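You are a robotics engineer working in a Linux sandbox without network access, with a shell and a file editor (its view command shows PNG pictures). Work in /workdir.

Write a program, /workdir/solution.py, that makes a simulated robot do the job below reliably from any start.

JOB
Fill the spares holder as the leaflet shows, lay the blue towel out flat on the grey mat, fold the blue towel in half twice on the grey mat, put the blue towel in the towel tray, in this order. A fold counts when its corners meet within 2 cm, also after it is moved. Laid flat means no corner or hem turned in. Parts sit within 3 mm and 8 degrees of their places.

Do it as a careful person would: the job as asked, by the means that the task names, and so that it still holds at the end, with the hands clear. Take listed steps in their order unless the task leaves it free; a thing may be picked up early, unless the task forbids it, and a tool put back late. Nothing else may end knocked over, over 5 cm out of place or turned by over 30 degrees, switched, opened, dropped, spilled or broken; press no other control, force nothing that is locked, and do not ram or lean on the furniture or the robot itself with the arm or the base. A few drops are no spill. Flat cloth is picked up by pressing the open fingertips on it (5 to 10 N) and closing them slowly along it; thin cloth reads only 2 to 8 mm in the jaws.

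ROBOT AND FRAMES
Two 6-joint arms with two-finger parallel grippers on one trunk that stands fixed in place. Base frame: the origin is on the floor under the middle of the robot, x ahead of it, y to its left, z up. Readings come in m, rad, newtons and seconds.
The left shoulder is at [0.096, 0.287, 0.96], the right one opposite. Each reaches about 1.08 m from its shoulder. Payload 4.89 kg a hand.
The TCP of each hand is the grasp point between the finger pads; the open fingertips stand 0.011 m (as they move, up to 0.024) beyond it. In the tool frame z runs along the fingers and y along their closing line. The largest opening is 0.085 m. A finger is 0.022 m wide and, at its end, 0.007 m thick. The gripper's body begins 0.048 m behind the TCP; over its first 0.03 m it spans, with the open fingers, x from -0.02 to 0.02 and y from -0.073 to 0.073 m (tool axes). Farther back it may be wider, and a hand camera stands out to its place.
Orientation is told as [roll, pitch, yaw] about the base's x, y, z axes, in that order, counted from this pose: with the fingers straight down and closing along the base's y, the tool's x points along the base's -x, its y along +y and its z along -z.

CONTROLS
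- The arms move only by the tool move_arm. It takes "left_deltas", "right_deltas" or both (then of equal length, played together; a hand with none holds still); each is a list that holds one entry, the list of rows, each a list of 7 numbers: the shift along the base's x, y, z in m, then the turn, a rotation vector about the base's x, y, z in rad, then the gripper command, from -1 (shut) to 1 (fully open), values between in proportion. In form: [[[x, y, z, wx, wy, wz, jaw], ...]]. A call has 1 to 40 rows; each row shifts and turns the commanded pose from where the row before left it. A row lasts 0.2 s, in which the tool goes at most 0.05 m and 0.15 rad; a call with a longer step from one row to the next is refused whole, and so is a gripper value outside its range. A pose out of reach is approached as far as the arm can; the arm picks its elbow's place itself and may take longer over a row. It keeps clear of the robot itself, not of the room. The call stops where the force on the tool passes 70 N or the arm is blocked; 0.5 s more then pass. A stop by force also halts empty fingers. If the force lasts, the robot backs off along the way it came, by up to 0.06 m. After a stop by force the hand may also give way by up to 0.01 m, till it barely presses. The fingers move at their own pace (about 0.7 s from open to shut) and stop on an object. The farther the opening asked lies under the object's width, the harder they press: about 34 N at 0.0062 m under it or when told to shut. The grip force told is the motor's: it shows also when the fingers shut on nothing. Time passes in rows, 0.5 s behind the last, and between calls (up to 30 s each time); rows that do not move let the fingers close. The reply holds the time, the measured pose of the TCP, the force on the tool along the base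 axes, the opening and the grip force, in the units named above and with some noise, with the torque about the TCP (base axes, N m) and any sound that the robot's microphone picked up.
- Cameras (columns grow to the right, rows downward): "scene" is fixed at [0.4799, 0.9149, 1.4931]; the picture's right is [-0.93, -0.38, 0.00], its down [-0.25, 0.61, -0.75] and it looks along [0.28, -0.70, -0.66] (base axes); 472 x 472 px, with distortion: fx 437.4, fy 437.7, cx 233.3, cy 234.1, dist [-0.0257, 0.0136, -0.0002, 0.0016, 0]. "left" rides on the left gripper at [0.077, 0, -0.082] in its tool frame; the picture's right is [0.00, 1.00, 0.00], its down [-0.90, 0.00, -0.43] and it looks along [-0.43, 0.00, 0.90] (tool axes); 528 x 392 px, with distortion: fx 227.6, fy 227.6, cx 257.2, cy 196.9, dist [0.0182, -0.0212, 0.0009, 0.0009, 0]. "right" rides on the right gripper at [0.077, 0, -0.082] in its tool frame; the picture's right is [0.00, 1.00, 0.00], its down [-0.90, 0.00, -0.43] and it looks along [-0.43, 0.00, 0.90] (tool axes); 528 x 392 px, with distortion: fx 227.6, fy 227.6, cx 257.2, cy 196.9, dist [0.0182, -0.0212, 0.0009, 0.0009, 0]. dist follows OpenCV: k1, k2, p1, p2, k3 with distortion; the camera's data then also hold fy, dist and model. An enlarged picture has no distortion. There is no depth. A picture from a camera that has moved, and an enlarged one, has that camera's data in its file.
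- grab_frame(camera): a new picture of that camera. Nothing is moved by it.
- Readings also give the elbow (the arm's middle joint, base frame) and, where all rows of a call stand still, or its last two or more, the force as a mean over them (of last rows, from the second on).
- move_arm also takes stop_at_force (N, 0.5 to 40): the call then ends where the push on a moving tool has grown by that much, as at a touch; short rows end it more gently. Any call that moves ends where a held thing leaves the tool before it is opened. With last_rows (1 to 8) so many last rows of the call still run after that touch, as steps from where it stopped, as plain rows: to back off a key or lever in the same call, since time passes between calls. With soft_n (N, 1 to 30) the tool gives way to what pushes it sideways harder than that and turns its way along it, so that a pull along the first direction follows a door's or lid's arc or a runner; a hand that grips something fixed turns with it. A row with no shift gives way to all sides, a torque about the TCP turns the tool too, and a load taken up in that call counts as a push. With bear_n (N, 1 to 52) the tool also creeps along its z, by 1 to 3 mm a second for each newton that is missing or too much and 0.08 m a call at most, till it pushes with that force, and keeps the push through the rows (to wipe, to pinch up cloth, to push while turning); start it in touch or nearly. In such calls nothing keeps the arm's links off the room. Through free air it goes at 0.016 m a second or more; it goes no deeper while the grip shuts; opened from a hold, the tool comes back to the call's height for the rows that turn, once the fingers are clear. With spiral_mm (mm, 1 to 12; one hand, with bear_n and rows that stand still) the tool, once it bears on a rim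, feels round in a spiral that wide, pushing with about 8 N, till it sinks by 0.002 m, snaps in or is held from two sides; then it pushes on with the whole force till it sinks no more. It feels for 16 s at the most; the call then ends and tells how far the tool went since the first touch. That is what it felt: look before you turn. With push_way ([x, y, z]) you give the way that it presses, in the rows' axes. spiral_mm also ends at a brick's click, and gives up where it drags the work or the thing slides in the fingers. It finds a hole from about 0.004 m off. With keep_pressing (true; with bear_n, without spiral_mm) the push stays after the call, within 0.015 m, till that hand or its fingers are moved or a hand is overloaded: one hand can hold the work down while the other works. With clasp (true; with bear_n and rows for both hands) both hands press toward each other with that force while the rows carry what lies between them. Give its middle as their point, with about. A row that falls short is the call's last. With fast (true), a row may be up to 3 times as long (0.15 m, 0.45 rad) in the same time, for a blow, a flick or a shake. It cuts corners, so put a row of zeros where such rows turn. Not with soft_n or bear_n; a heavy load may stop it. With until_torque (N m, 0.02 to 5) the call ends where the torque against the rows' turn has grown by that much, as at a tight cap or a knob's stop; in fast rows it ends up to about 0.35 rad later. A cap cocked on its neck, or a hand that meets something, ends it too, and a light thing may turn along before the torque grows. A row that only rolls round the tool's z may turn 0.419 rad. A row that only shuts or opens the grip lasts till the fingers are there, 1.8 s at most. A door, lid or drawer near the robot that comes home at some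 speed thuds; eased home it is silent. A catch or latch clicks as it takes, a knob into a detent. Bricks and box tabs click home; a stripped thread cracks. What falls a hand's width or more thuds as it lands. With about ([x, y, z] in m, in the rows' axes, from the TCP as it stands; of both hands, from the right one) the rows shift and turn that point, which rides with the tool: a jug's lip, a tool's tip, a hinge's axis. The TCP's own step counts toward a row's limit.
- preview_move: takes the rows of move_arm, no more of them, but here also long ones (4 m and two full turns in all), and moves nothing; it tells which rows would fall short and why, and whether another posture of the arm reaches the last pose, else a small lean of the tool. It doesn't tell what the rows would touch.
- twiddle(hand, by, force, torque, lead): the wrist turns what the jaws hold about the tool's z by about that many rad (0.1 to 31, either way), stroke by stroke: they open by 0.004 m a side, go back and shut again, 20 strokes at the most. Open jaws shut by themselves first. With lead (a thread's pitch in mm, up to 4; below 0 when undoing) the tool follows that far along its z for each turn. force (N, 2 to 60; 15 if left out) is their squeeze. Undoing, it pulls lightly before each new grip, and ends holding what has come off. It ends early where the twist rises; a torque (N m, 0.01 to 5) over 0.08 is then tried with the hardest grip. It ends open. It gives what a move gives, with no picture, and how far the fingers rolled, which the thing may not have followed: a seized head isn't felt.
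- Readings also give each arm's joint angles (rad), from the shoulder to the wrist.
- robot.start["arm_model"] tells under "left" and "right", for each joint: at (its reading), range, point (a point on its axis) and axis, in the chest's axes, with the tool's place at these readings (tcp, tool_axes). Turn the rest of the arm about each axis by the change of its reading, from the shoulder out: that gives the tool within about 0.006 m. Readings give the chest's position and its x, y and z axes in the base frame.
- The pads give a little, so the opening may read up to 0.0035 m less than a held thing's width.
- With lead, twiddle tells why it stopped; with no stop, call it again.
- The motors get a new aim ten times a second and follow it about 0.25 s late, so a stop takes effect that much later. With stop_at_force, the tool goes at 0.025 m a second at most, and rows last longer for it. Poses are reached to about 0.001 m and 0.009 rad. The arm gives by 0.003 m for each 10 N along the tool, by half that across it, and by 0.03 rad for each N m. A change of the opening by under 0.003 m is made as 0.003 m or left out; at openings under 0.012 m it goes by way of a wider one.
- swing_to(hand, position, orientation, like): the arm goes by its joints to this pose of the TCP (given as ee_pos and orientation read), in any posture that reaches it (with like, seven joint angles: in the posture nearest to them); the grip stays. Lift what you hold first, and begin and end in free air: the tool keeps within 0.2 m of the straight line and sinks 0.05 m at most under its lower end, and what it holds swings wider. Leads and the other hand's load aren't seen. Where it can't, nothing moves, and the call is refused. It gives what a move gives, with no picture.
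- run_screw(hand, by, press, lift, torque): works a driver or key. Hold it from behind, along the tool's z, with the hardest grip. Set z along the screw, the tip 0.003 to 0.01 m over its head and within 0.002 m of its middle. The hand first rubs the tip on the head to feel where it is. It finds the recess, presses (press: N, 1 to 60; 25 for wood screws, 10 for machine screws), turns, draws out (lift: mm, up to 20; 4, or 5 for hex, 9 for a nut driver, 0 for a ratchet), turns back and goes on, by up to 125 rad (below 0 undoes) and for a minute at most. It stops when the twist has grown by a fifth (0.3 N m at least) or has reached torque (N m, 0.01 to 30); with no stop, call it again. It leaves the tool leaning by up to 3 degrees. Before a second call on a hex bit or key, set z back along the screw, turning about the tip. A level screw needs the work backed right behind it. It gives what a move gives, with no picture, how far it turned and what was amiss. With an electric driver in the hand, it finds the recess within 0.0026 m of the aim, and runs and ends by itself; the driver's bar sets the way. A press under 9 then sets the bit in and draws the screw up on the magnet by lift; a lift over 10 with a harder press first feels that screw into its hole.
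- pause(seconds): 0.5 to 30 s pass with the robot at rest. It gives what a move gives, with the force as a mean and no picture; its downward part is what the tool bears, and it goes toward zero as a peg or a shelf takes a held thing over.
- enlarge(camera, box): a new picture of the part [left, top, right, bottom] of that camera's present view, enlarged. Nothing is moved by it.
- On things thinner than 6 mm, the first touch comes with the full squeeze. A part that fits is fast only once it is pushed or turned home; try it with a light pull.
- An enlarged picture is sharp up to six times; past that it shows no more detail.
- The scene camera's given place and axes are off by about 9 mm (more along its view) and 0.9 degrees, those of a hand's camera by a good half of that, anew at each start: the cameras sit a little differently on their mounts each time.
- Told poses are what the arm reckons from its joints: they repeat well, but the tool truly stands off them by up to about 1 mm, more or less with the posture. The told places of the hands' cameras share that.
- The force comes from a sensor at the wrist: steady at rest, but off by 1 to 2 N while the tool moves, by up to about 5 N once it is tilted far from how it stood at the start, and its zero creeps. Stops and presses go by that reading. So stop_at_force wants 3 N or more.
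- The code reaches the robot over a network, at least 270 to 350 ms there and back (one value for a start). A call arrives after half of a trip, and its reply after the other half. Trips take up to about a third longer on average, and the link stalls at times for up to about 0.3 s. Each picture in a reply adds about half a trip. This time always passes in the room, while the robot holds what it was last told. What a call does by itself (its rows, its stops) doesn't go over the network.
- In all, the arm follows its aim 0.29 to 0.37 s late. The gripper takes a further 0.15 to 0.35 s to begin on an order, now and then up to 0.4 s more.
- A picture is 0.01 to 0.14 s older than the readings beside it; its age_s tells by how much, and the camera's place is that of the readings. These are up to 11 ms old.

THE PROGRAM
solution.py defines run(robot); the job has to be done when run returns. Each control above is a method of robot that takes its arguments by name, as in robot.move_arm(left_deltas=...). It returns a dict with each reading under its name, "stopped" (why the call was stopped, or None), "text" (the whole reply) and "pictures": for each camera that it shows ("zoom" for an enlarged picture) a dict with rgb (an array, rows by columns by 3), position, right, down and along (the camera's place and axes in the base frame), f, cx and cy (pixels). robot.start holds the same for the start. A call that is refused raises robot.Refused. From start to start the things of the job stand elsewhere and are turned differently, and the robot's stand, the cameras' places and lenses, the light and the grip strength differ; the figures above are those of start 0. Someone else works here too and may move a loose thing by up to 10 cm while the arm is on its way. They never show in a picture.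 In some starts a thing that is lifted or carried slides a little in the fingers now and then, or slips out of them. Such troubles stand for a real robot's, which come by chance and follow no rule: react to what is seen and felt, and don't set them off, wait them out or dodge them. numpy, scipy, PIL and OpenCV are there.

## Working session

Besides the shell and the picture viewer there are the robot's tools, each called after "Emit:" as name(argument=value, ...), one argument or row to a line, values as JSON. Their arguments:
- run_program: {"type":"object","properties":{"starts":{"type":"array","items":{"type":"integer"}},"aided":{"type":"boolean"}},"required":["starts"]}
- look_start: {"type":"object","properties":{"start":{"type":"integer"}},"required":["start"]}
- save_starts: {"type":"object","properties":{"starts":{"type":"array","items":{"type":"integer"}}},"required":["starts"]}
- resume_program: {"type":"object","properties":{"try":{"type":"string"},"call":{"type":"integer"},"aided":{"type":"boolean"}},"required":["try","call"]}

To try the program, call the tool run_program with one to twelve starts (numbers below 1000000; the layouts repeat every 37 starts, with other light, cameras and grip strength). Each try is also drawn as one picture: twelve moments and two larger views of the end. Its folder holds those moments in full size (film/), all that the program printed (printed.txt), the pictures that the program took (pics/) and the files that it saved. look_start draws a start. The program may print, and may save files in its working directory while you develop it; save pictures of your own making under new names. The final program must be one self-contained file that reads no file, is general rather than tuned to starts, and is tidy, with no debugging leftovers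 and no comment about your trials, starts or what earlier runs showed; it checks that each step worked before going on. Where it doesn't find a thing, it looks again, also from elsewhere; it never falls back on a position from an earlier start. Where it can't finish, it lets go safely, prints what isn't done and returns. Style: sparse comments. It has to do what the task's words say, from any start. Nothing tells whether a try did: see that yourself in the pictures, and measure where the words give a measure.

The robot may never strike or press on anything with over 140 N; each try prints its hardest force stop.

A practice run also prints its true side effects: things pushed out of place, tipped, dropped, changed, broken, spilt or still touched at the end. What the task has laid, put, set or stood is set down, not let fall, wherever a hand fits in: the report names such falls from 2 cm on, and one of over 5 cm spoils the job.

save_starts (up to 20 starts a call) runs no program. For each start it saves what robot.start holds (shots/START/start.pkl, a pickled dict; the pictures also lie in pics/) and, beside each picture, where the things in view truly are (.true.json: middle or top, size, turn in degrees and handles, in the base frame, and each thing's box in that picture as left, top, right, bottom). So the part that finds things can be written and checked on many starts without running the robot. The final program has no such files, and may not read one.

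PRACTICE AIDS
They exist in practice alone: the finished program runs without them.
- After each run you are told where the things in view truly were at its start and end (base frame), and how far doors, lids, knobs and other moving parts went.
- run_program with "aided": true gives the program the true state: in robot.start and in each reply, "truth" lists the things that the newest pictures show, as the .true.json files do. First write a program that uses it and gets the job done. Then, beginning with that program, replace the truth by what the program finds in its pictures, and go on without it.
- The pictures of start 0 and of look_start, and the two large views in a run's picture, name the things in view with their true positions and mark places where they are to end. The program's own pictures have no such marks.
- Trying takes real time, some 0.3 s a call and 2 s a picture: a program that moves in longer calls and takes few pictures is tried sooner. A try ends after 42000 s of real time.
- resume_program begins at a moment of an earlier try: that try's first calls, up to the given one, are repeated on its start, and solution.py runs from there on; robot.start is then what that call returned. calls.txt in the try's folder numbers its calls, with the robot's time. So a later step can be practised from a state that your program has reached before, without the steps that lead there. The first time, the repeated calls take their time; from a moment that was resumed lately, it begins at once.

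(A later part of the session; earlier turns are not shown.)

```bash
cd /workdir; cat src/40_cloth.py
```

```text
TOWEL = (0.275, 0.313)
FIRM, HELD = 0.0012, 0.0002
PINCH = 0.036
OVERHANG = 0.025


def blueness(rgb):
    f = cv2.GaussianBlur(rgb.astype(np.float32), (0, 0), 0.7)
    return (f[..., 2] - 0.5 * (f[..., 0] + f[..., 1])) / (f.mean(-1) + 12)


class Shape:
    """The towel's outline on the table."""

    def __init__(self, image, grid):
        self.image, self.grid = image, grid
        blue = blueness(image)
        strong = cv2.morphologyEx((blue > 0.3).astype(np.uint8), cv2.MORPH_OPEN, np.ones((5, 5)))
        labels, count = ndimage.label(strong)
        if not count:
            raise Trouble("no towel in view")
        core = labels == 1 + np.argmax(np.bincount(labels.ravel())[1:])
        rim = ndimage.binary_dilation(core, iterations=6)
        around = ndimage.binary_dilation(rim, iterations=6) & ~rim
        level = 0.55 * np.median(blue[around]) + 0.45 * np.median(blue[core])
        mask = ((blue > level) & rim | core).astype(np.uint8)
        contour = max(cv2.findContours(mask, cv2.RETR_EXTERNAL, cv2.CHAIN_APPROX_NONE)[0], key=cv2.contourArea)
        self.mask = cv2.drawContours(np.zeros_like(mask), [contour], -1, 1, -1)
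        self.outline = grid.place(contour[:, 0])
        self.share = self.mask.sum() * grid.cell ** 2 / np.prod(TOWEL)
        self.middle = grid.place(np.array(ndimage.center_of_mass(self.mask))[::-1])

    def tip(self, way, near=None, within=0.04):
        points = self.outline
        if near is not None:
            points = points[np.linalg.norm(points - near, axis=1) < within]
        return points[points @ way > (points @ way).max() - 0.0008].mean(0) if len(points) else None

    def nearest(self, point):
        return self.outline[np.argmin(np.linalg.norm(self.outline - point, axis=1))]

    def inward(self, point, radius=0.045):
        cells = self.grid.place(np.argwhere(self.mask)[:, ::-1])
        return unit(cells[np.linalg.norm(cells - point, axis=1) < radius].mean(0) - point)

    def hems(self):
        """Straight stretches of the outline, each as (start, end), the cloth lying on its left."""
        points = self.outline
        if cv2.contourArea(points.astype(np.float32), True) < 0:
            points = points[::-1]
        nodes = cv2.approxPolyDP(points.astype(np.float32), 0.007, True)[:, 0].astype(float)
        return list(zip(nodes, np.roll(nodes, -1, 0)))

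    def corners(self):
        """Square corners with straight sides: (place, way inward)."""
        found = []
        hems = self.hems()
        for (a, b), (_, c) in zip(hems, hems[1:] + hems[:1]):
            bend = wrap(bearing(c - b) - bearing(b - a))
            if abs(bend - np.pi / 2) < 0.4 and min(distance(a, b), distance(b, c)) > 0.035:
                way = unit(unit(a - b) + unit(c - b))
                found.append((self.tip(-way, b, 0.02), way))
        return found

    def quad(self):
        """The outline's tips toward the corners of the rectangle round it, anticlockwise."""
        box = cv2.boxPoints(cv2.minAreaRect(self.outline.astype(np.float32) * 1000)) / 1000
        box = box[np.argsort([bearing(b - box.mean(0)) for b in box])]
        ways = [unit(unit(box[k] - box[k - 1]) + unit(box[k] - box[(k + 1) % 4])) for k in range(4)]
        return np.array([self.tip(way) for way in ways])

    def named(self, quad=None):
        """The four tips by (near or far, hand)."""
        quad = self.quad() if quad is None else quad
        first = np.argmax(quad @ [1, 1])
        keys = (("far", "left"), ("near", "left"), ("near", "right"), ("far", "right"))
        return dict(zip(keys, np.roll(quad, -first, 0)))

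    def hem_crossings(self):
        """Where the hems would meet at each tip of the quad."""
        quad, crossings = self.quad(), []
        for k, tip in enumerate(quad):
            normals, offsets = [], []
            for way in (unit(quad[k - 1] - tip), unit(quad[(k + 1) % 4] - tip)):
                along, aside = np.array([way, across(way)]) @ (self.outline - tip).T
                points = np.vstack([tip, tip + 0.1 * way, self.outline[(abs(along - 0.075) < 0.05) & (abs(aside) < 0.04)]])
                line = cv2.fitLine(np.float32(points * 1000), cv2.DIST_L1, 0, 0.01, 0.01).ravel()
                normals.append(across(line))
                offsets.append(across(line) @ line[2:] / 1000)
            crossings.append(np.linalg.lstsq(normals, offsets, rcond=None)[0])
        return np.array(crossings)

    def shortfalls(self):
        """By how much the worst side and the worst tip fall short of a flat towel's."""
        ideal = self.hem_crossings()
        sides = np.linalg.norm(ideal - np.roll(ideal, 1, 0), axis=1)
        wanted = np.tile(TOWEL if sides[::2].sum() < sides[1::2].sum() else TOWEL[::-1], 2)
        return (wanted - sides).max(), max((tip - p) @ unit(ideal.mean(0) - p) for tip, p in zip(self.quad(), ideal))

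    def is_flat(self):
        side, tip = self.shortfalls()
        return self.share > 0.97 and side < 0.011 and tip < 0.0095


class TowelWork:
    """Ways of looking at the towel and of handling it."""

    def __init__(self, arms, bench):
        self.arms, self.bench = arms, bench
        self.mat, self.mat_z, self.table_z = bench.mat, bench.mat_z, bench.table_z
        self.grid = Grid(self.mat + [0.02, -0.17], np.array([0.29, 0.5]), 0.001)
        self.holding = set()

    def note(self, *a):
        pass

    def touching(self, hand, xy, z, yaw, width, lean=(0.0, 0.0)):
        """Fingertips at xy and z, leaning only so that both fingers stay level."""
        way = heading(yaw) * np.sign(heading(yaw) @ self.arms.outward(hand, xy))
        p = self.arms.tips(hand, xy, z, yaw, lean, width, way)
        if np.hypot(*p[4:]) > 0.75:
            raise Trouble(f"the {hand} hand can't reach the towel")
        return p

    def level_yaw(self, hand, xy, yaw, width):
        """The yaw next to the wanted one at which the hand can touch down at xy."""
        radial = bearing(self.arms.outward(hand, xy))
        for turn in (0, 0.25, 0.5, 0.8, 1.6):
            tried = yaw + np.clip(wrap(radial - yaw, np.pi), -turn, turn)
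            try:
                if np.hypot(*self.touching(hand, xy, self.mat_z, tried, width)[4:]) < 0.62:
                    break
            except Trouble:
                pass
        return tried

    def look_from(self, hand, offset, lean=0.25):
        arms, other = self.arms, OTHER[hand]
        leg = {hand: arms.tips(hand, self.mat + offset, self.table_z + 0.32, 0, (lean, 0)), hand + "_width": FULL_OPEN}
        if other not in self.holding:
            leg[other] = self.bench.aside(other)
        arms.move(leg)
        return arms.look(hand)

    def survey(self, hand="right", y=-0.1, x=-0.14):
        """Look at the towel from above with an empty hand."""
        for offset in ((x, y), (-0.16, -0.35 * (hand == "right")), (-0.16, 0.1)):
            try:
                shape = Shape(self.look_from(hand, offset).plan(self.grid, self.mat_z + 0.002), self.grid)
            except Trouble:
                continue
            if shape.share > 0.1:
                self.note("survey", shape)
                return shape
        raise Trouble("the towel was not found")

    def close_up(self, hand, xy, half=0.06):
        """The towel's outline round a place under the hand, or None."""
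        grid = Grid(xy, half, 0.0005)
        view = self.arms.look_at(hand, np.append(xy, self.mat_z), 130)
        try:
            return Shape(view.plan(grid, self.bench.floor(xy) + 0.002), grid)
        except Trouble:
            return None

    def look_at_tips(self, edges):
        """Hover over tips of the cloth, each given with its way inward and a yaw, and find them exactly."""
        arms = self.arms
        arms.move({**{h: arms.tips(h, tip + 0.01 * into, self.mat_z + 0.11, yaw) for h, (tip, into, yaw) in edges.items()},
                   **{h + "_width": 0.07 for h in edges}})
        found = {}
        for h, (tip, into, yaw) in edges.items():
            shape = self.close_up(h, tip)
            exact = shape and shape.tip(-into, tip, 0.028)
            if exact is None or abs((exact - tip) @ into) > 0.02:
                raise Trouble("the towel is no longer where it lay")
            self.note("tip", h, exact, (exact - tip) * 1000)
            found[h] = (exact, into, yaw)
        return found

    def close_on(self, spots, width, creep):
        """Press the open fingertips down and close them; the hand moves by creep as they do."""
        arms = self.arms
        arms.move({**{h: arms.above(h, p, 0.05) for h, p in spots.items()}, **{h + "_width": width for h in spots}, "rows": 2},
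                  {h: shifted(p, -0.003 * p[4:], 0.003) for h, p in spots.items()})
        arms.move({**{h: arms.aim[h] for h in spots}, "rows": 5}, bear_n=6)
        most = {h: shifted(arms.aim[h], creep[h] * (width - 0.013) / 2) for h in spots}
        shut = {h: shifted(most[h], creep[h] * 0.005) for h in spots}
        arms.move({**most, **{h + "_width": 0.013 for h in spots}, "gently": True, "rows": 4},
                  {**shut, **{h + "_width": 0.0 for h in spots}}, bear_n=6)
        arms.move({**{h: raised(arms.aim[h], 0.018) for h in spots}, "step": 0.009})
        self.holding |= {h for h in spots if arms.width(h) >= FIRM}
        self.note("grip", width, [(h, arms.width(h), round(float(np.hypot(*spots[h][4:])), 2)) for h in spots])

    def gather(self, edges, depth, width, tilt=0.0):
        """One finger holds the cloth down at this depth from its edge; the other sweeps toward it.

        edges gives each hand the edge's point, the way inward and the yaw.
        """
        spots, creep = {}, {}
        for h, (edge, into, yaw) in edges.items():
            yaw = self.level_yaw(h, edge, yaw, width)
            creep[h] = across(heading(yaw)) * np.sign(across(heading(yaw)) @ into)
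            middle = edge + into * depth - creep[h] * width / 2
            spots[h] = self.touching(h, middle, float(self.bench.floor(edge)), yaw, width, creep[h] * tilt)
        self.close_on(spots, width, creep)

    def scoop(self, edges, depth, layers=1):
        """Sweep the edge itself up from the mat."""
        self.gather(edges, depth, depth + 0.015, 0.07 if layers == 1 else 0.11)

    def nip(self, edges):
        """Pinch up a ridge just inside each tip, which spares the tip."""
        for width in (PINCH - 0.004, PINCH + 0.006, PINCH + 0.015):
            wanted = {h: edge for h, edge in edges.items() if h not in self.holding}
            if wanted:
                self.gather(self.look_at_tips(wanted), width + 0.012, width)
        if set(edges) - self.holding:
            raise Trouble("a tip of the towel would not be picked up")

    def take_tip(self, hand, tip, into):
        radial = bearing(self.arms.outward(hand, tip))
        self.nip({hand: (tip, into, radial + np.clip(wrap(bearing(into) + SIDE[hand] * np.pi / 2 - radial), -2.7, 2.7))})

    def carry(self, *legs):
        stopped = self.arms.move(*legs)
        lost = {h for h in self.holding if self.arms.width(h) < HELD}
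        self.holding -= lost
        if lost or stopped:
            raise Trouble(f"the towel slipped from the {lost.pop()} hand" if lost else stopped)

    def let_go(self, *hands, away=(0, 0)):
        arms = self.arms
        arms.move({h + "_width": 0.035 for h in hands})
        arms.move({h: shifted(arms.aim[h], np.multiply(away, 0.3), 0.03) for h in hands}, {h: arms.above(h, shifted(arms.aim[h], away), 0.09) for h in hands})
        self.holding -= set(hands)

    def spread(self, ways, width=PINCH):
        """Press down and open, which draws the pinched ridge flat; each hand moves its way as it opens."""
        arms = self.arms
        spots = {h: fingertips(arms.aim[h])[:2] - 0.008 * way for h, way in ways.items()}
        arms.move({**{h: self.touching(h, xy, self.bench.floor(xy) + 0.004, arms.aim[h][3], 0.0) for h, xy in spots.items()}, "step": 0.007})
        arms.move({**{h: arms.aim[h] for h in ways}, "rows": 6}, bear_n=6)

        def opened(w, more=0.0):
            sink = tip_length(w) - tip_length(0)
            return {**{h: shifted(arms.aim[h], way * (w / 2 + more), sink) for h, way in ways.items()}, **{h + "_width": w for h in ways}}

        arms.move(opened(0.013), {**opened(width + 0.005), "gently": True, "rows": 5}, {**opened(width + 0.005, 0.008), "rows": 3}, bear_n=6)
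        arms.move({**{h: raised(arms.aim[h], 0.015) for h in ways}, "step": 0.008}, {h: arms.above(h, arms.aim[h], 0.08) for h in ways})
        self.holding -= set(ways)

    def wipe_out(self, ways, depth, z):
        """Open, tip the held edge outward with the inner finger and pat it down on height z."""
        arms = self.arms
        ends = {h: fingertips(arms.aim[h])[:2] + way * (depth + 0.004) for h, way in ways.items()}

        def at(dz):
            return {h: arms.tips(h, ends[h], z + dz, lean=arms.aim[h][4:], width=0.016) for h in ways}

        arms.move({h + "_width": 0.016 for h in ways})
        arms.move({**at(0.005), "step": 0.012}, {**at(0), "rows": 2}, {**at(0.07), "step": 0.035})
        self.holding -= set(ways)

    def drag(self, strokes, force=3):
        """Press the closed fingertips on the cloth and slide it from one place to another."""
        arms = self.arms
        spots = {}
        for h, (start, end) in strokes.items():
            lean = max((arms.tips(h, xy, self.mat_z)[4:] for xy in (start, end)), key=np.linalg.norm)
            yaw = arms.aim[h][3] + wrap(bearing(end - start) + np.pi / 2 - arms.aim[h][3], np.pi)
            spots[h] = arms.tips(h, start, self.bench.floor(start) + 0.004, arms.roll_limit(h, start, yaw), lean)
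        arms.move({**{h: arms.above(h, p, 0.04) for h, p in spots.items()}, **{h + "_width": 0.0 for h in spots}, "rows": 4}, spots)
        arms.move({**spots, "rows": 6}, {**{h: shifted(spots[h], b - a) for h, (a, b) in strokes.items()}, "step": 0.007}, bear_n=force)
        arms.move({h: arms.above(h, arms.aim[h], 0.06) for h in spots})

    def iron(self, strokes, length=0.072):
        """One finger holds the cloth down while the other strokes it outward, up to a place; each stroke is that place and its way."""
        arms, spots, ways = self.arms, {}, {}
        for h, (end, way) in strokes.items():
            yaw = self.level_yaw(h, end, wrap(bearing(way) + SIDE[h] * np.pi / 2), length)
            ways[h] = across(heading(yaw)) * np.sign(across(heading(yaw)) @ way)
            lean = self.touching(h, end, self.mat_z, yaw, 0.0)[4:]
            spots[h] = self.touching(h, end - ways[h] * length, self.mat_z + 0.004, yaw, 0.013, lean)
        arms.move({**{h: arms.above(h, p, 0.04) for h, p in spots.items()}, **{h + "_width": 0.013 for h in spots}, "rows": 3}, spots)
        arms.move({**spots, "rows": 5}, bear_n=5)
        sink = tip_length(length + 0.007) - tip_length(0.013)
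        arms.move({**{h: shifted(arms.aim[h], way * (length - 0.006) / 2, sink) for h, way in ways.items()},
                   **{h + "_width": length + 0.007 for h in spots}, "gently": True, "rows": 9}, bear_n=5)
        arms.move({**{h: raised(arms.aim[h], 0.015) for h in spots}, "step": 0.008}, {h: arms.above(h, arms.aim[h], 0.07) for h in spots})

    def clamp(self, places):
        """Take what overhangs the table's edge by its faces, each hand lying level at its y."""
        arms, edge = self.arms, self.bench.edge

        def level(x, dz=0.0):
            poses = {h: pose((x, y), self.table_z + 0.002 + dz, -SIDE[h] * np.pi / 2, (1.5, 0)) for h, y in places.items()}
            return {h: p - np.r_[axes_of(p)[:, 2] * tip_length(0), 0, 0, 0] for h, p in poses.items()}

        def jaws(width):
            return {h + "_width": width for h in places}

        self.carry({**level(edge - 0.09, 0.12), **jaws(0.06)}, level(edge - 0.07), {**level(edge - 0.008), "step": 0.02}, {**jaws(0.024), "rows": 3})
        self.note("peek", list(places))
        felt = arms.move({**level(edge - 0.002), "step": 0.002}, stop_at_force=4)
        arms.move({**{h: shifted(arms.aim[h], (-0.003 if felt else -0.001, 0)) for h in places}, **jaws(0.013), "rows": 3}, jaws(0.0))
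        self.note("grip", "clamp", bool(felt), [(h, arms.width(h)) for h in places])

    def set_down(self):
        """Whatever the hands may still hold is drawn out on the mat and let go."""
        arms = self.arms
        shut = [h for h in HANDS if arms.opening[h] < 0.012]
        for h in set(HANDS) - set(shut):
            arms.move({h: raised(arms.aim[h], max(0.0, self.mat_z + 0.15 - arms.aim[h][2]))}, {h: self.bench.aside(h)})
        if any(h in self.holding or arms.aim[h][2] > self.mat_z + 0.06 for h in shut):
            y = {h: self.mat[1] + (SIDE[h] * 0.12 if len(shut) == 2 else -0.02) for h in shut}
            arms.move({h: arms.tips(h, (self.mat[0] + 0.03, y[h]), max(fingertips(arms.aim[h])[2], self.mat_z + 0.08), 0) for h in shut})
            arms.move({h: arms.tips(h, (self.mat[0] - 0.14, y[h]), self.mat_z + 0.018, 0) for h in shut})
        if shut:
            self.let_go(*shut)

    def diagonals(self, corners, end):
        other = "near" if end == "far" else "far"
        return {h: unit(unit(corners[other, h] - corners[end, h]) + unit(corners[end, OTHER[h]] - corners[end, h])) for h in HANDS}

    def lay(self, goals, way, run, drop, leans=None, low=0.022):
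        """Glide the hanging towel this way onto the mat, its lower hem trailing, till the fingertips are at their goals."""
        def at(back, height, step=0.03):
            return {**{h: self.arms.tips(h, xy - way * back, self.mat_z + height, lean=leans[h] if leans else (0, 0)) for h, xy in goals.items()}, "step": step}

        self.carry(at(run, drop + 0.02), {**at(run, drop + 0.02), "rows": 3}, at(run - 0.07, drop - 0.035, 0.02),
                   at(0.04, low + 0.018), at(0, low, 0.015))


class Spreading(TowelWork):
    """Lays the towel out flat on the mat."""

    def trail(self):
        """Let the towel hang from the right hand and draw it out along the table."""
        arms, top = self.arms, 0.455
        here = arms.aim["right"][:2]

        def at(x, y, height):
            return {"right": arms.tips("right", self.mat + [x, y], self.table_z + height, 0.0), "step": 0.04}

        self.carry({"right": arms.tips("right", ((here[0] + self.mat[0] - 0.09) / 2, here[1]), self.table_z + 0.28)},
                   at(-0.08, -0.1, top), at(-0.05, 0.08, top), {**at(-0.05, 0.08, top), "rows": 3}, at(-0.05, 0.0, top - 0.06),
                   at(-0.07, -0.18, 0.24), at(-0.1, -0.38, 0.05), at(-0.1, -0.42, 0.012))

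    def pair(self, middle, height, span, yaws):
        """Both hands side by side at this span round a middle, which is told from the mat's."""
        return {h: self.arms.tips(h, self.mat + middle + [0, SIDE[h] * span / 2], self.mat_z + height, yaw) for h, yaw in zip(HANDS, yaws)}

    def hang(self, middle, height, span, most, wanted, yaws=(0, 0), step=0.008):
        """Lift the towel and draw the hands apart until it pulls with the wanted force; returns their span."""
        arms = self.arms

        def pull_at(span):
            poses = self.pair(middle, height, span, yaws)
            self.carry(poses, {**poses, "rows": 2})
            return (arms.force("right")[1] - arms.force("left")[1]) / 2

        now = min(span, distance(*(fingertips(arms.aim[h])[:2] for h in HANDS)))
        self.carry({h: arms.above(h, arms.aim[h], 0.1) for h in HANDS}, self.pair(middle, height, now, yaws))
        slack = pull_at(span)
        while span < most:
            span += step
            pull = pull_at(span) - slack
            if pull > 0.8:
                span += (wanted - pull) / 500
                break
        self.note("span", span, pull)
        return span

    def comb(self, span, yaws, depth, low):
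        """Lower the hanging towel in front of the table and draw it over the edge, which combs its lower hem out."""
        end = np.array([depth - MAT / 2 + 0.02 - low / 2, np.clip(-0.3 * self.mat[1] - 0.005, -0.02, 0.01)])
        run = self.mat[0] + end[0] - self.bench.edge + 0.055
        path = ((1, 1.15, 0.04), (1, 0.58, 0.04), (0.8, 0.35, 0.02), (0.43, 0.15, 0.02), (0.17, 0.06, 0.02), (0, 0, 0.02))
        self.carry(*({**self.pair(end - [run * back, 0], low + depth * height, span, yaws), "step": step} for back, height, step in path))

    def open_out(self, shape):
        """From a heap to nearly flat: find a corner, then the diagonal, then take the top layer's corner."""
        arms = self.arms
        tips = [tip for tip, _ in shape.corners()] or shape.outline
        tip = max(tips, key=lambda p: distance(p, shape.middle) - 2 * max(distance(p, arms.root["right"][:2]) - 0.97, 0))
        for least in (0.335, 0.32, 0.31, 0.3):
            arms.move({"left": self.bench.aside("left")})
            self.take_tip("right", tip, shape.inward(tip))
            self.trail()
            shape = self.survey("left", 0.0)
            held = fingertips(arms.aim["right"])[:2]
            tip = shape.outline[np.argmax(np.linalg.norm(shape.outline - held, axis=1))]
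            length = distance(tip, held)
            self.note("length", length)
            if length > least:
                break
            self.spread({"right": np.array([0, -1.0])})
        else:
            raise Trouble("no corner of the towel was found")
        self.take_tip("left", tip, shape.inward(tip))
        span = self.hang((-0.1, -0.02), 0.24, min(length - 0.06, 0.315), 0.385, 0.6)
        self.lay({h: self.mat + [0.06, SIDE[h] * span / 2 - 0.02] for h in HANDS}, np.array([1.0, 0]), 0.23, 0.21)
        self.spread({"left": np.array([0, 1.0])})
        self.take_peak(self.survey("left", 0.05))
        yaws = (-np.pi / 4, -3 * np.pi / 4)
        self.comb(self.hang((-0.1, -0.2 * self.mat[1]), 0.35, 0.21, 0.3, 1.2, yaws), yaws, 0.27, 0.012)
        self.wipe_out({h: unit([1, SIDE[h]]) for h in HANDS}, 0.026, self.mat_z + 0.002)

    def take_peak(self, shape):
        """The towel lies doubled along its diagonal: pinch where its two free corners overlap, which takes the upper one."""
        nearest = shape.outline[:, 0].min()
        band = shape.outline[shape.outline[:, 0] < nearest + 0.03, 1]
        overlap = np.array([max(nearest - 0.03 + np.ptp(band) / 2, nearest - 0.004), (band.min() + band.max()) / 2])
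        for width, least in ((PINCH + 0.006, 0.002), (PINCH + 0.016, FIRM)):
            self.holding.discard("left")
            self.gather({"left": (overlap, np.array([1.0, 0]), -np.pi / 2)}, width + 0.016, width, 0.04)
            if self.arms.width("left") >= least:
                return
        raise Trouble("the top layer would not be pinched")

    def turn_over(self, shape, low):
        """Slide the near hem over the table's edge, take its corners by their faces and comb the far hem out."""
        arms, corners = self.arms, shape.named()
        hem = distance(corners["near", "left"], corners["near", "right"])
        strokes = {}
        for h, way in self.diagonals(corners, "near").items():
            strokes[h] = corners["near", h] + 0.052 * way, np.array([self.bench.edge - OVERHANG, self.mat[1] + SIDE[h] * hem / 2]) + 0.052 * unit([1, -SIDE[h]])
        self.drag(strokes)
        corners = self.survey(x=-0.22).named()
        self.note("overhang", [round((self.bench.edge - corners["near", h][0]) * 1000) for h in HANDS])
        places = {h: corners["near", h][1] - SIDE[h] * 0.015 for h in HANDS}
        self.clamp(places)
        yaws = (-np.pi / 2, np.pi / 2)
        span = self.hang((self.bench.edge - self.mat[0], -0.2 * self.mat[1]), 0.35, places["left"] - places["right"] - 0.006, 0.3, 1.2, yaws, 0.005)
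        self.note("peek", HANDS)
        self.comb(span, yaws, TOWEL[int(span < 0.268)] - OVERHANG, low)
        self.note("peek", HANDS)
        if low < 0.02:
            self.wipe_out({h: np.array([1.0, 0]) for h in HANDS}, 0.02, self.mat_z + 0.002)
        else:
            arms.move({h + "_width": 0.014 for h in HANDS})
            ends = {h: fingertips(arms.aim[h])[:2] + [0.025 + low / 2, 0] for h in HANDS}
            arms.move({**{h: arms.tips(h, ends[h], self.mat_z + 0.6 * low) for h in HANDS}, "step": 0.01}, {h: arms.tips(h, ends[h], self.mat_z + 0.1) for h in HANDS})

    def on_mat(self, shape):
        return np.abs(shape.outline - self.mat).max() < MAT / 2 + 0.002

    def lay_flat(self, rounds=12, low=0.008, least=0):
        turns = 0
        for _ in range(rounds):
            try:
                shape = self.survey()
                corners = shape.named(shape.hem_crossings())
                if shape.is_flat() and self.on_mat(shape) and turns >= least:
                    return shape
                if shape.share < 0.7 or turns > 3 or distance(corners["near", "left"], corners["near", "right"]) < 0.2:
                    turns = 0
                    self.open_out(shape)
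                    continue
                turns += 1
                self.iron({h: (corners["near", h], -way) for h, way in self.diagonals(corners, "near").items()})
                self.note("ironed")
                self.turn_over(self.survey(), low)
                self.note("turned")
            except Trouble as trouble:
                print("towel:", trouble)
                self.note("trouble", str(trouble))
                self.set_down()
        raise Trouble("the towel is not laid flat")
```

```bash
cd /workdir; cat src/50_fold.py; cat src/dev.py; cat exp/which.py exp/c24.py exp/e25.py
```

```text
ASLANT = -np.pi / 4


class Folding(Spreading):
    """Folds the flat towel twice and brings it to the tray."""

    def pinch(self, grips):
        """Pinch up a ridge at each place, along its yaw."""
        for width in (PINCH + 0.006, PINCH + 0.016):
            spots = {h: self.touching(h, xy, self.mat_z, yaw, width) for h, (xy, yaw) in grips.items() if h not in self.holding}
            if spots:
                self.close_on(spots, width, {h: np.zeros(2) for h in spots})
        if set(grips) - self.holding:
            raise Trouble("the towel would not be pinched")

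    def first_fold(self, shape):
        """Lift the towel by its middle line, so that the halves fall together, and lay it down aslant.

        Its nearest corner then stands out over the table's edge, where both layers can be taken at once.
        """
        arms, corners = self.arms, shape.named(shape.hem_crossings())
        ends = {h: (corners["near", h] + corners["far", h]) / 2 for h in HANDS}
        line = unit(ends["left"] - ends["right"])
        grips = {h: (xy + line * (line @ (shape.nearest(xy) - xy) - SIDE[h] * 0.014), bearing(-SIDE[h] * line)) for h, xy in ends.items()}
        arms.move({h: arms.tips(h, xy, self.mat_z + 0.12, yaw) for h, (xy, yaw) in grips.items()})
        self.pinch(grips)
        span = distance(grips["left"][0], grips["right"][0]) + 0.004
        drop = TOWEL[int(span < 0.27)] / 2 - 0.015
        way = heading(ASLANT)
        middle = across(way) * (span / 2 + 0.012) + way * drop
        middle = np.array([self.bench.edge - OVERHANG - 0.003 + middle[0], self.mat[1] - 0.015 + (drop - 0.015) / 2 * way[1]])
        goals = {h: middle + SIDE[h] * across(way) * span / 2 for h in HANDS}
        run, high = drop + 0.055, self.mat_z + drop + 0.02
        self.carry({**{h: arms.tips(h, xy + SIDE[h] * line * 0.002, high) for h, (xy, _) in grips.items()}, "step": 0.025},
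                   *({h: arms.tips(h, middle - part * run * way + SIDE[h] * across(heading(part * ASLANT)) * span / 2, high, part * ASLANT - SIDE[h] * np.pi / 2)
                      for h in HANDS} for part in (0.33, 0.67, 1)))
        self.lay(goals, way, run, drop, low=0.006)
        self.wipe_out({h: way for h in HANDS}, 0.016, self.mat_z + 0.003)

    def second_fold(self, shape, depth=0.028):
        """The left hand takes the overhanging corners and the right hand the crease, and they swing that end over."""
        arms = self.arms
        corner, target = shape.tip(np.array([-1.0, 0])), shape.tip(np.array([0, 1.0]))
        crossings = shape.hem_crossings()
        near, far = crossings[np.argmin(crossings[:, 1])], crossings[np.argmax(crossings[:, 0])]
        line, way = unit(far - near), unit(near - corner)
        self.note("overhang", (self.bench.edge - corner[0]) * 1000, np.degrees(bearing(line)), np.degrees(bearing(way)))
        arms.move({"right": self.bench.aside("right")})
        self.clamp({"left": corner[1]})
        if arms.width("left") < HELD:
            raise Trouble("the towel's corners would not be picked up")
        self.holding.add("left")
        crease, yaw = near - 0.02 * way, bearing(way) + np.pi
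        arms.move({"right": arms.tips("right", crease + 0.05 * way, self.mat_z + 0.12, yaw)})
        self.scoop({"right": (crease, across(way), yaw)}, depth, 2)
        if "right" not in self.holding:
            raise Trouble("the towel's crease would not be picked up")
        self.note("peek", HANDS)
        starts = {h: fingertips(arms.aim[h])[:2] for h in HANDS}
        inset = distance(starts["left"], corner)
        goals = {"left": target + inset * unit(unit(far - target) + unit(corner - target)),
                 "right": far - 0.02 * unit(far - target) - depth * line}
        poses = (((1.2, -0.25), -1.3), ((0.6, -0.55), -0.8), ((0.3, -0.7), -0.4), ((0, -0.8), 0), ((0, -0.8), 0), ((0, -0.8), 0))
        arc = ((0.15, 0.04), (0.35, 0.08), (0.55, 0.085), (0.8, 0.035), (0.92, 0.008), (1, 0))
        for_each = []
        for (part, height), (lean, yaw) in zip(arc, poses):
            xy = {h: starts[h] + part * (goals[h] - starts[h]) for h in HANDS}
            for_each.append({"left": arms.tips("left", xy["left"], self.mat_z + 0.007 + height, yaw, np.array(lean)),
                             "right": arms.tips("right", xy["right"], self.mat_z + 0.011 + height), "step": 0.02})
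        self.carry(*for_each)
        self.note("peek", HANDS)
        self.wipe_out({"right": line}, depth, self.mat_z + 0.008)
        arms.move({"right": shifted(arms.aim["right"], (0, -0.15), 0.05)}, {"right": self.bench.aside("right")})
        self.note("peek", ["left"])
        opened = shifted(arms.aim["left"], (0, -0.005), 0.005)
        arms.move({"left": opened, "left_width": 0.014, "rows": 5}, {"left": shifted(opened, (0, inset + 0.008), 0.002), "step": 0.008},
                  {"left": shifted(opened, (-0.02, inset + 0.01), 0.1)})
        self.holding.clear()

    def find_tray(self):
        grid = Grid(self.mat + [0.12, -0.38], np.array([0.26, 0.3]), 0.002)
        for offset in ((-0.02, -0.33), (0.02, -0.42), (-0.08, -0.25)):
            view = self.look_from("right", offset, 0.3)
            middle, score = find_rectangle([view], grid, self.table_z + TRAY_RIM, TRAY)
            self.note("tray", middle, score)
            if score > 0.4:
                return middle, view
        raise Trouble("the tray was not found")

    def to_tray(self, shape, tray, depth=0.04):
        """Draw the folded towel by its closed corner over the rim, so that it keeps its shape."""
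        arms, closed = self.arms, shape.tip(np.array([0, -1.0]))
        into = shape.inward(closed, 0.08)
        edges = self.look_at_tips({"right": (closed, into, bearing(into) - np.pi / 2)})
        self.scoop(edges, depth, 4)
        if "right" not in self.holding:
            raise Trouble("the folded towel would not be picked up")
        start, behind = edges["right"][0] + into * depth, unit([-1, 1])
        goal = tray - behind * (np.hypot(*TOWEL) / 4 - 0.02 - depth)
        way, length = unit(goal - start), distance(goal, start)
        yaw, turn = arms.aim["right"][3], wrap(bearing(behind) - bearing(into))
        path = ((length - 0.06, 0.05, 0.4), (0.22, 0.075, 0.8), (0.12, 0.065, 1), (0.03, 0.03, 1), (0, 0.02, 1))
        self.carry(*({"right": arms.tips("right", goal - way * min(back, length), self.table_z + height, yaw + part * turn), "step": 0.025}
                     for back, height, part in path))
        self.wipe_out({"right": -behind}, depth - 0.008, self.table_z + 0.013)


import time, pickle, json
class Spy:
    def __init__(s, robot):
        s._r = robot; s.start = robot.start; s.Refused = robot.Refused; s.n = 0; s.t0 = time.time()
        s.f = open('log.txt', 'w'); s.truth = robot.start.get('truth', [])
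    def log(s, *a):
        print(*a, file=s.f); s.f.flush()
    def thing(s, name):
        for t in s.truth:
            if t['name'] == name: return t
    def __getattr__(s, name):
        fn = getattr(s._r, name)
        def call(**kw):
            s.n += 1
            try: r = fn(**kw)
            except s.Refused as e:
                s.log(s.n, name, 'REFUSED', e); raise
            s.truth = r.get('truth', s.truth)
            msg = f"{s.n} {name} wall {time.time()-s.t0:.0f}"
            if 't' in r:
                msg += f" t {r['t']}"
                for h in ('left', 'right'):
                    if h + '_deltas' in kw or name == 'pause':
                        msg += f" | {h[0]} {r[h+'_ee_pos']} F {r[h+'_ft_force']} w {r[h+'_gripper_width']}"
                msg += ' ' + str({k: v for k, v in kw.items() if 'deltas' not in k} or '')
                extra = [l for l in r['text'].split('\n') if not l.startswith(('t:', 'left_', 'right_', 'chest', 'left joints', 'right joints'))]
                if r['stopped']: msg += ' STOP ' + r['stopped'][:200]
                elif extra: msg += ' TEXT ' + ' / '.join(extra)[:200]
            t = s.thing('blue towel')
            if t and 'truth' in r and r.get('pictures'): msg += f" towel {t['own_corners']} open {t['lies_open']} top {t['top_z']}"
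            s.log(msg)
            for cam, p in r.get('pictures', {}).items():
                pickle.dump(dict(p, truth=r.get('truth')), open(f'p{s.n:03d}_{kw.get("camera")}_{cam}.pkl', 'wb'))
            return r
        return call
def dump(name, img, marks=(), grid=None):
    img = np.ascontiguousarray(img).copy()
    if img.ndim == 2: img = np.dstack([img.astype(np.uint8) * 255] * 3)
    for k, m in enumerate(marks):
        c = tuple(int(v) for v in (grid.pixel(m) if grid else m))
        cv2.circle(img, c, 4, (255, 0, 0), 1); cv2.putText(img, str(k), (c[0] + 5, c[1]), 0, 0.45, (255, 255, 0))
    cv2.imwrite(f'd_{name}.png', img[..., ::-1])
def dev_note(self, kind, *a):
    r = self.arms.robot
    t = r.thing('blue towel')
    if kind == 'survey':
        s = a[0]; q = s.quad(); img = s.image.copy()
        cv2.polylines(img, [np.int32([s.grid.pixel(h[0]) for h in s.hems()])], True, (0, 255, 0), 1)
        c0 = int(np.clip(s.grid.pixel(s.middle)[0] - 260, 0, img.shape[1] - 520))
        for k, m in enumerate(t['own_corners'] if t else []):
            c = tuple(np.int32(s.grid.pixel(m))); cv2.circle(img, c, 4, (255, 0, 0), 1); cv2.putText(img, str(k), (c[0] + 5, c[1]), 0, 0.5, (255, 255, 0))
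        dump(f'{r.n:03d}', img[80:, c0:c0 + 520])
        msg = f'# survey {r.n} share {s.share:.3f} truth {t and t["lies_open"]}'
        if s.share > 0.8:
            ideal = s.hem_crossings(); k = np.argmax(ideal @ [1, 1]); ideal = np.roll(ideal, -k, 0)
            for p, tip in zip(ideal, np.roll(q, -k, 0)):
                c = min(np.array(t['own_corners']), key=lambda c: distance(c[:2], p)) if t else np.array([*p, 0.744])
                msg += ' | %.0f/%.0f z%.0f' % ((tip - p) @ unit(ideal.mean(0) - p) * 1000, distance(c[:2], p) * 1000, (c[2] - .744) * 1000)
            msg += f' {np.round(np.linalg.norm(ideal - np.roll(ideal, 1, 0), axis=1) * 1000).astype(int)} skew {(distance(*ideal[::2]) - distance(*ideal[1::2])) * 1000:.0f} mid {np.round((q.mean(0) - self.mat) * 1000).astype(int)} {"FLAT" * bool(s.is_flat())}'
        r.log(msg)
    elif kind == 'peek':
        for h in a[0]: self.arms.look_at(h, fingertips(self.arms.aim[h]) - [0, 0, 0.01], 130)
    elif kind == 'result':
        c = np.array(t['own_corners']) if t else np.zeros((4, 3)); ref = a[1]
        r.log('# result', a[0], r.n, 'gaps', sorted(int(round(distance(p, q) * 1000)) for p, q in itertools.combinations(c, 2)), [np.round((p - [*min(ref, key=lambda x: distance(x, p[:2])), self.mat_z]) * 1000).astype(int).tolist() for p in c])
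    else:
        extra = []
        if kind == 'tip' and t: extra = ['true', np.round(min((np.array(c)[:2] - a[1] for c in t['own_corners']), key=np.linalg.norm) * 1000)]
        if kind == 'tray' and r.thing('towel tray'): extra = ['true', np.round((np.array(r.thing('towel tray').get('top', r.thing('towel tray').get('centre')))[:2] - a[0]) * 1000)]
        r.log('#', kind, r.n, *[np.round(v, 4 if np.max(np.abs(v)) < 1.3 else 1) if isinstance(v, (float, np.floating, np.ndarray)) else v for v in a], *extra)
TowelWork.note = dev_note
def log_bench(B):
    A = B.arms
    A.robot.log('# mounts', {h: np.round(m, 5).tolist() for h, m in A.mount.items()}, 'grey', {h: g.tolist() for h, g in B.grey.items()}, 'mat', B.mat.tolist())
def resume(robot, run):
    import re
    spy = Spy(robot); st = dict(robot.start)
    if 'chest position' not in st or 'left_gripper_width' not in st:
        st.update(robot.pause(seconds=0.5))
    st.setdefault('arm_model', {'left': {'point': [[0.06, 0.42, 0]]}, 'right': {'point': [[0.06, -0.42, 0]]}})
    spy.start = st
    mounts, grey, mat = [eval(x) for x in re.match(r'# mounts (.*) grey (.*) mat (.*)', run).groups()]
    A = Arms(spy); A.mount = {h: np.array(m) for h, m in mounts.items()}
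    B = Bench.__new__(Bench); B.arms = A; B.set_height(0.74); B.mat = np.array(mat); B.grey = grey; B.edge = mat[0] - 0.225
    return A, B
NAMES = {'wide torch cup': 'wide cup', 'gas lens': 'gas lens', 'small torch cup': 'small cup', 'torch back cap': 'back cap'}
def parts_note(self, kind, *a):
    r = self.arms.robot; T = [t for t in r.truth if t['name'] in NAMES]
    def err(name, xy):
        d = [np.array(t['centre'][:2]) - xy[:2] for t in T if NAMES[t['name']] == name]
        return np.round(min(d, key=np.linalg.norm) * 1000, 1).tolist() if d else None
    if kind == 'parts':
        r.log('# parts', r.n, [(p.kind.name[0], round(float(p.score), 2), 'up' if p.axis[2] > .5 else 'LYING', (lambda e: e if e is None or np.hypot(*e) > 4 else '')(err(p.kind.name, middle_of(p)))) for p in a[0]], np.round(self.middle - self.bench.mat, 4), np.round(self.turn, 4))
    else:
        r.log('#', kind, r.n, *[np.round(v, 4 if abs(np.max(v)) < 1 else 2) if isinstance(v, (float, np.floating, np.ndarray)) else v for v in a], *(['err', err(a[0], a[1])] if kind == 'pick' else []))
HolderWork.note = parts_note
def which(robot):
    st = robot.start
    return {58785520: 0, 68535540: 1, 53186903: 2, 63956615: 3, 60516146: 4, 61395431: 5, 68675489: 6, 52286013: 7, 67845263: 8, 69296733: 9, 54106864: 10, 65305335: 11, 54126465: 12, 60126070: 13, 56866174: 14, 54785473: 15, 36735453: 16, 54135524: 17, 60905342: 18, 59056079: 19, 56775142: 20, 62595450: 21, 61665994: 22, 67397226: 23, 63146639: 24, 54015910: 25, 58236363: 26, 55585792: 27, 66565884: 28, 58846232: 29, 59175317: 30, 63415546: 31, 35335572: 32, 37936737: 33, 59007042: 34, 67286249: 35, 61286290: 36}.get(int(round(st['left_ee_pos'][0]*1e4))*10000+int(round(st['right_ee_pos'][0]*1e4)), -1)
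def box(F, shape):
    F.arms.robot.log('# box', np.round(sorted(cv2.minAreaRect(shape.outline.astype(np.float32) * 1000)[1])), round(shape.share, 3))
def folds(A, B, shape, stage=1):
    F = Folding(A, B)
    if stage <= 1: F.first_fold(shape)
    if stage <= 2:
        shape = F.survey(x=-0.22); ref = [shape.tip(np.array(w)) for w in ([-1., 0], [0, 1.])]; F.note('result', 'fold1', ref); box(F, shape)
        F.second_fold(shape)
    tray, view = F.find_tray()
    shape = F.survey(y=0.0); ref = [shape.tip(np.array([0, 1.]))]; F.note('result', 'fold2', ref); box(F, shape)
    F.to_tray(shape, tray)
    F.find_tray(); F.note('result', 'tray', [tray])
def run(robot):
    s = which(robot)
    robot = Spy(robot); A = Arms(robot); B = Bench(A); log_bench(B)
    try:
        try: HolderWork(A, B).fill()
        except Trouble as e: robot.log('# trouble holder', e)
        S = Spreading(A, B)
        low = (0.008, 0.025, 0.04)[[1,2,3,4,5,6,7,16,17,18,20,21].index(s) % 3]
        robot.log('# variant', s, low)
        try: shape = S.lay_flat(5, low)
        except Trouble:
            shape = S.survey()
            if shape.share < 0.95: raise
        folds(A, B, shape)
    except Trouble as e: print(e); robot.log('# trouble end', e)
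```

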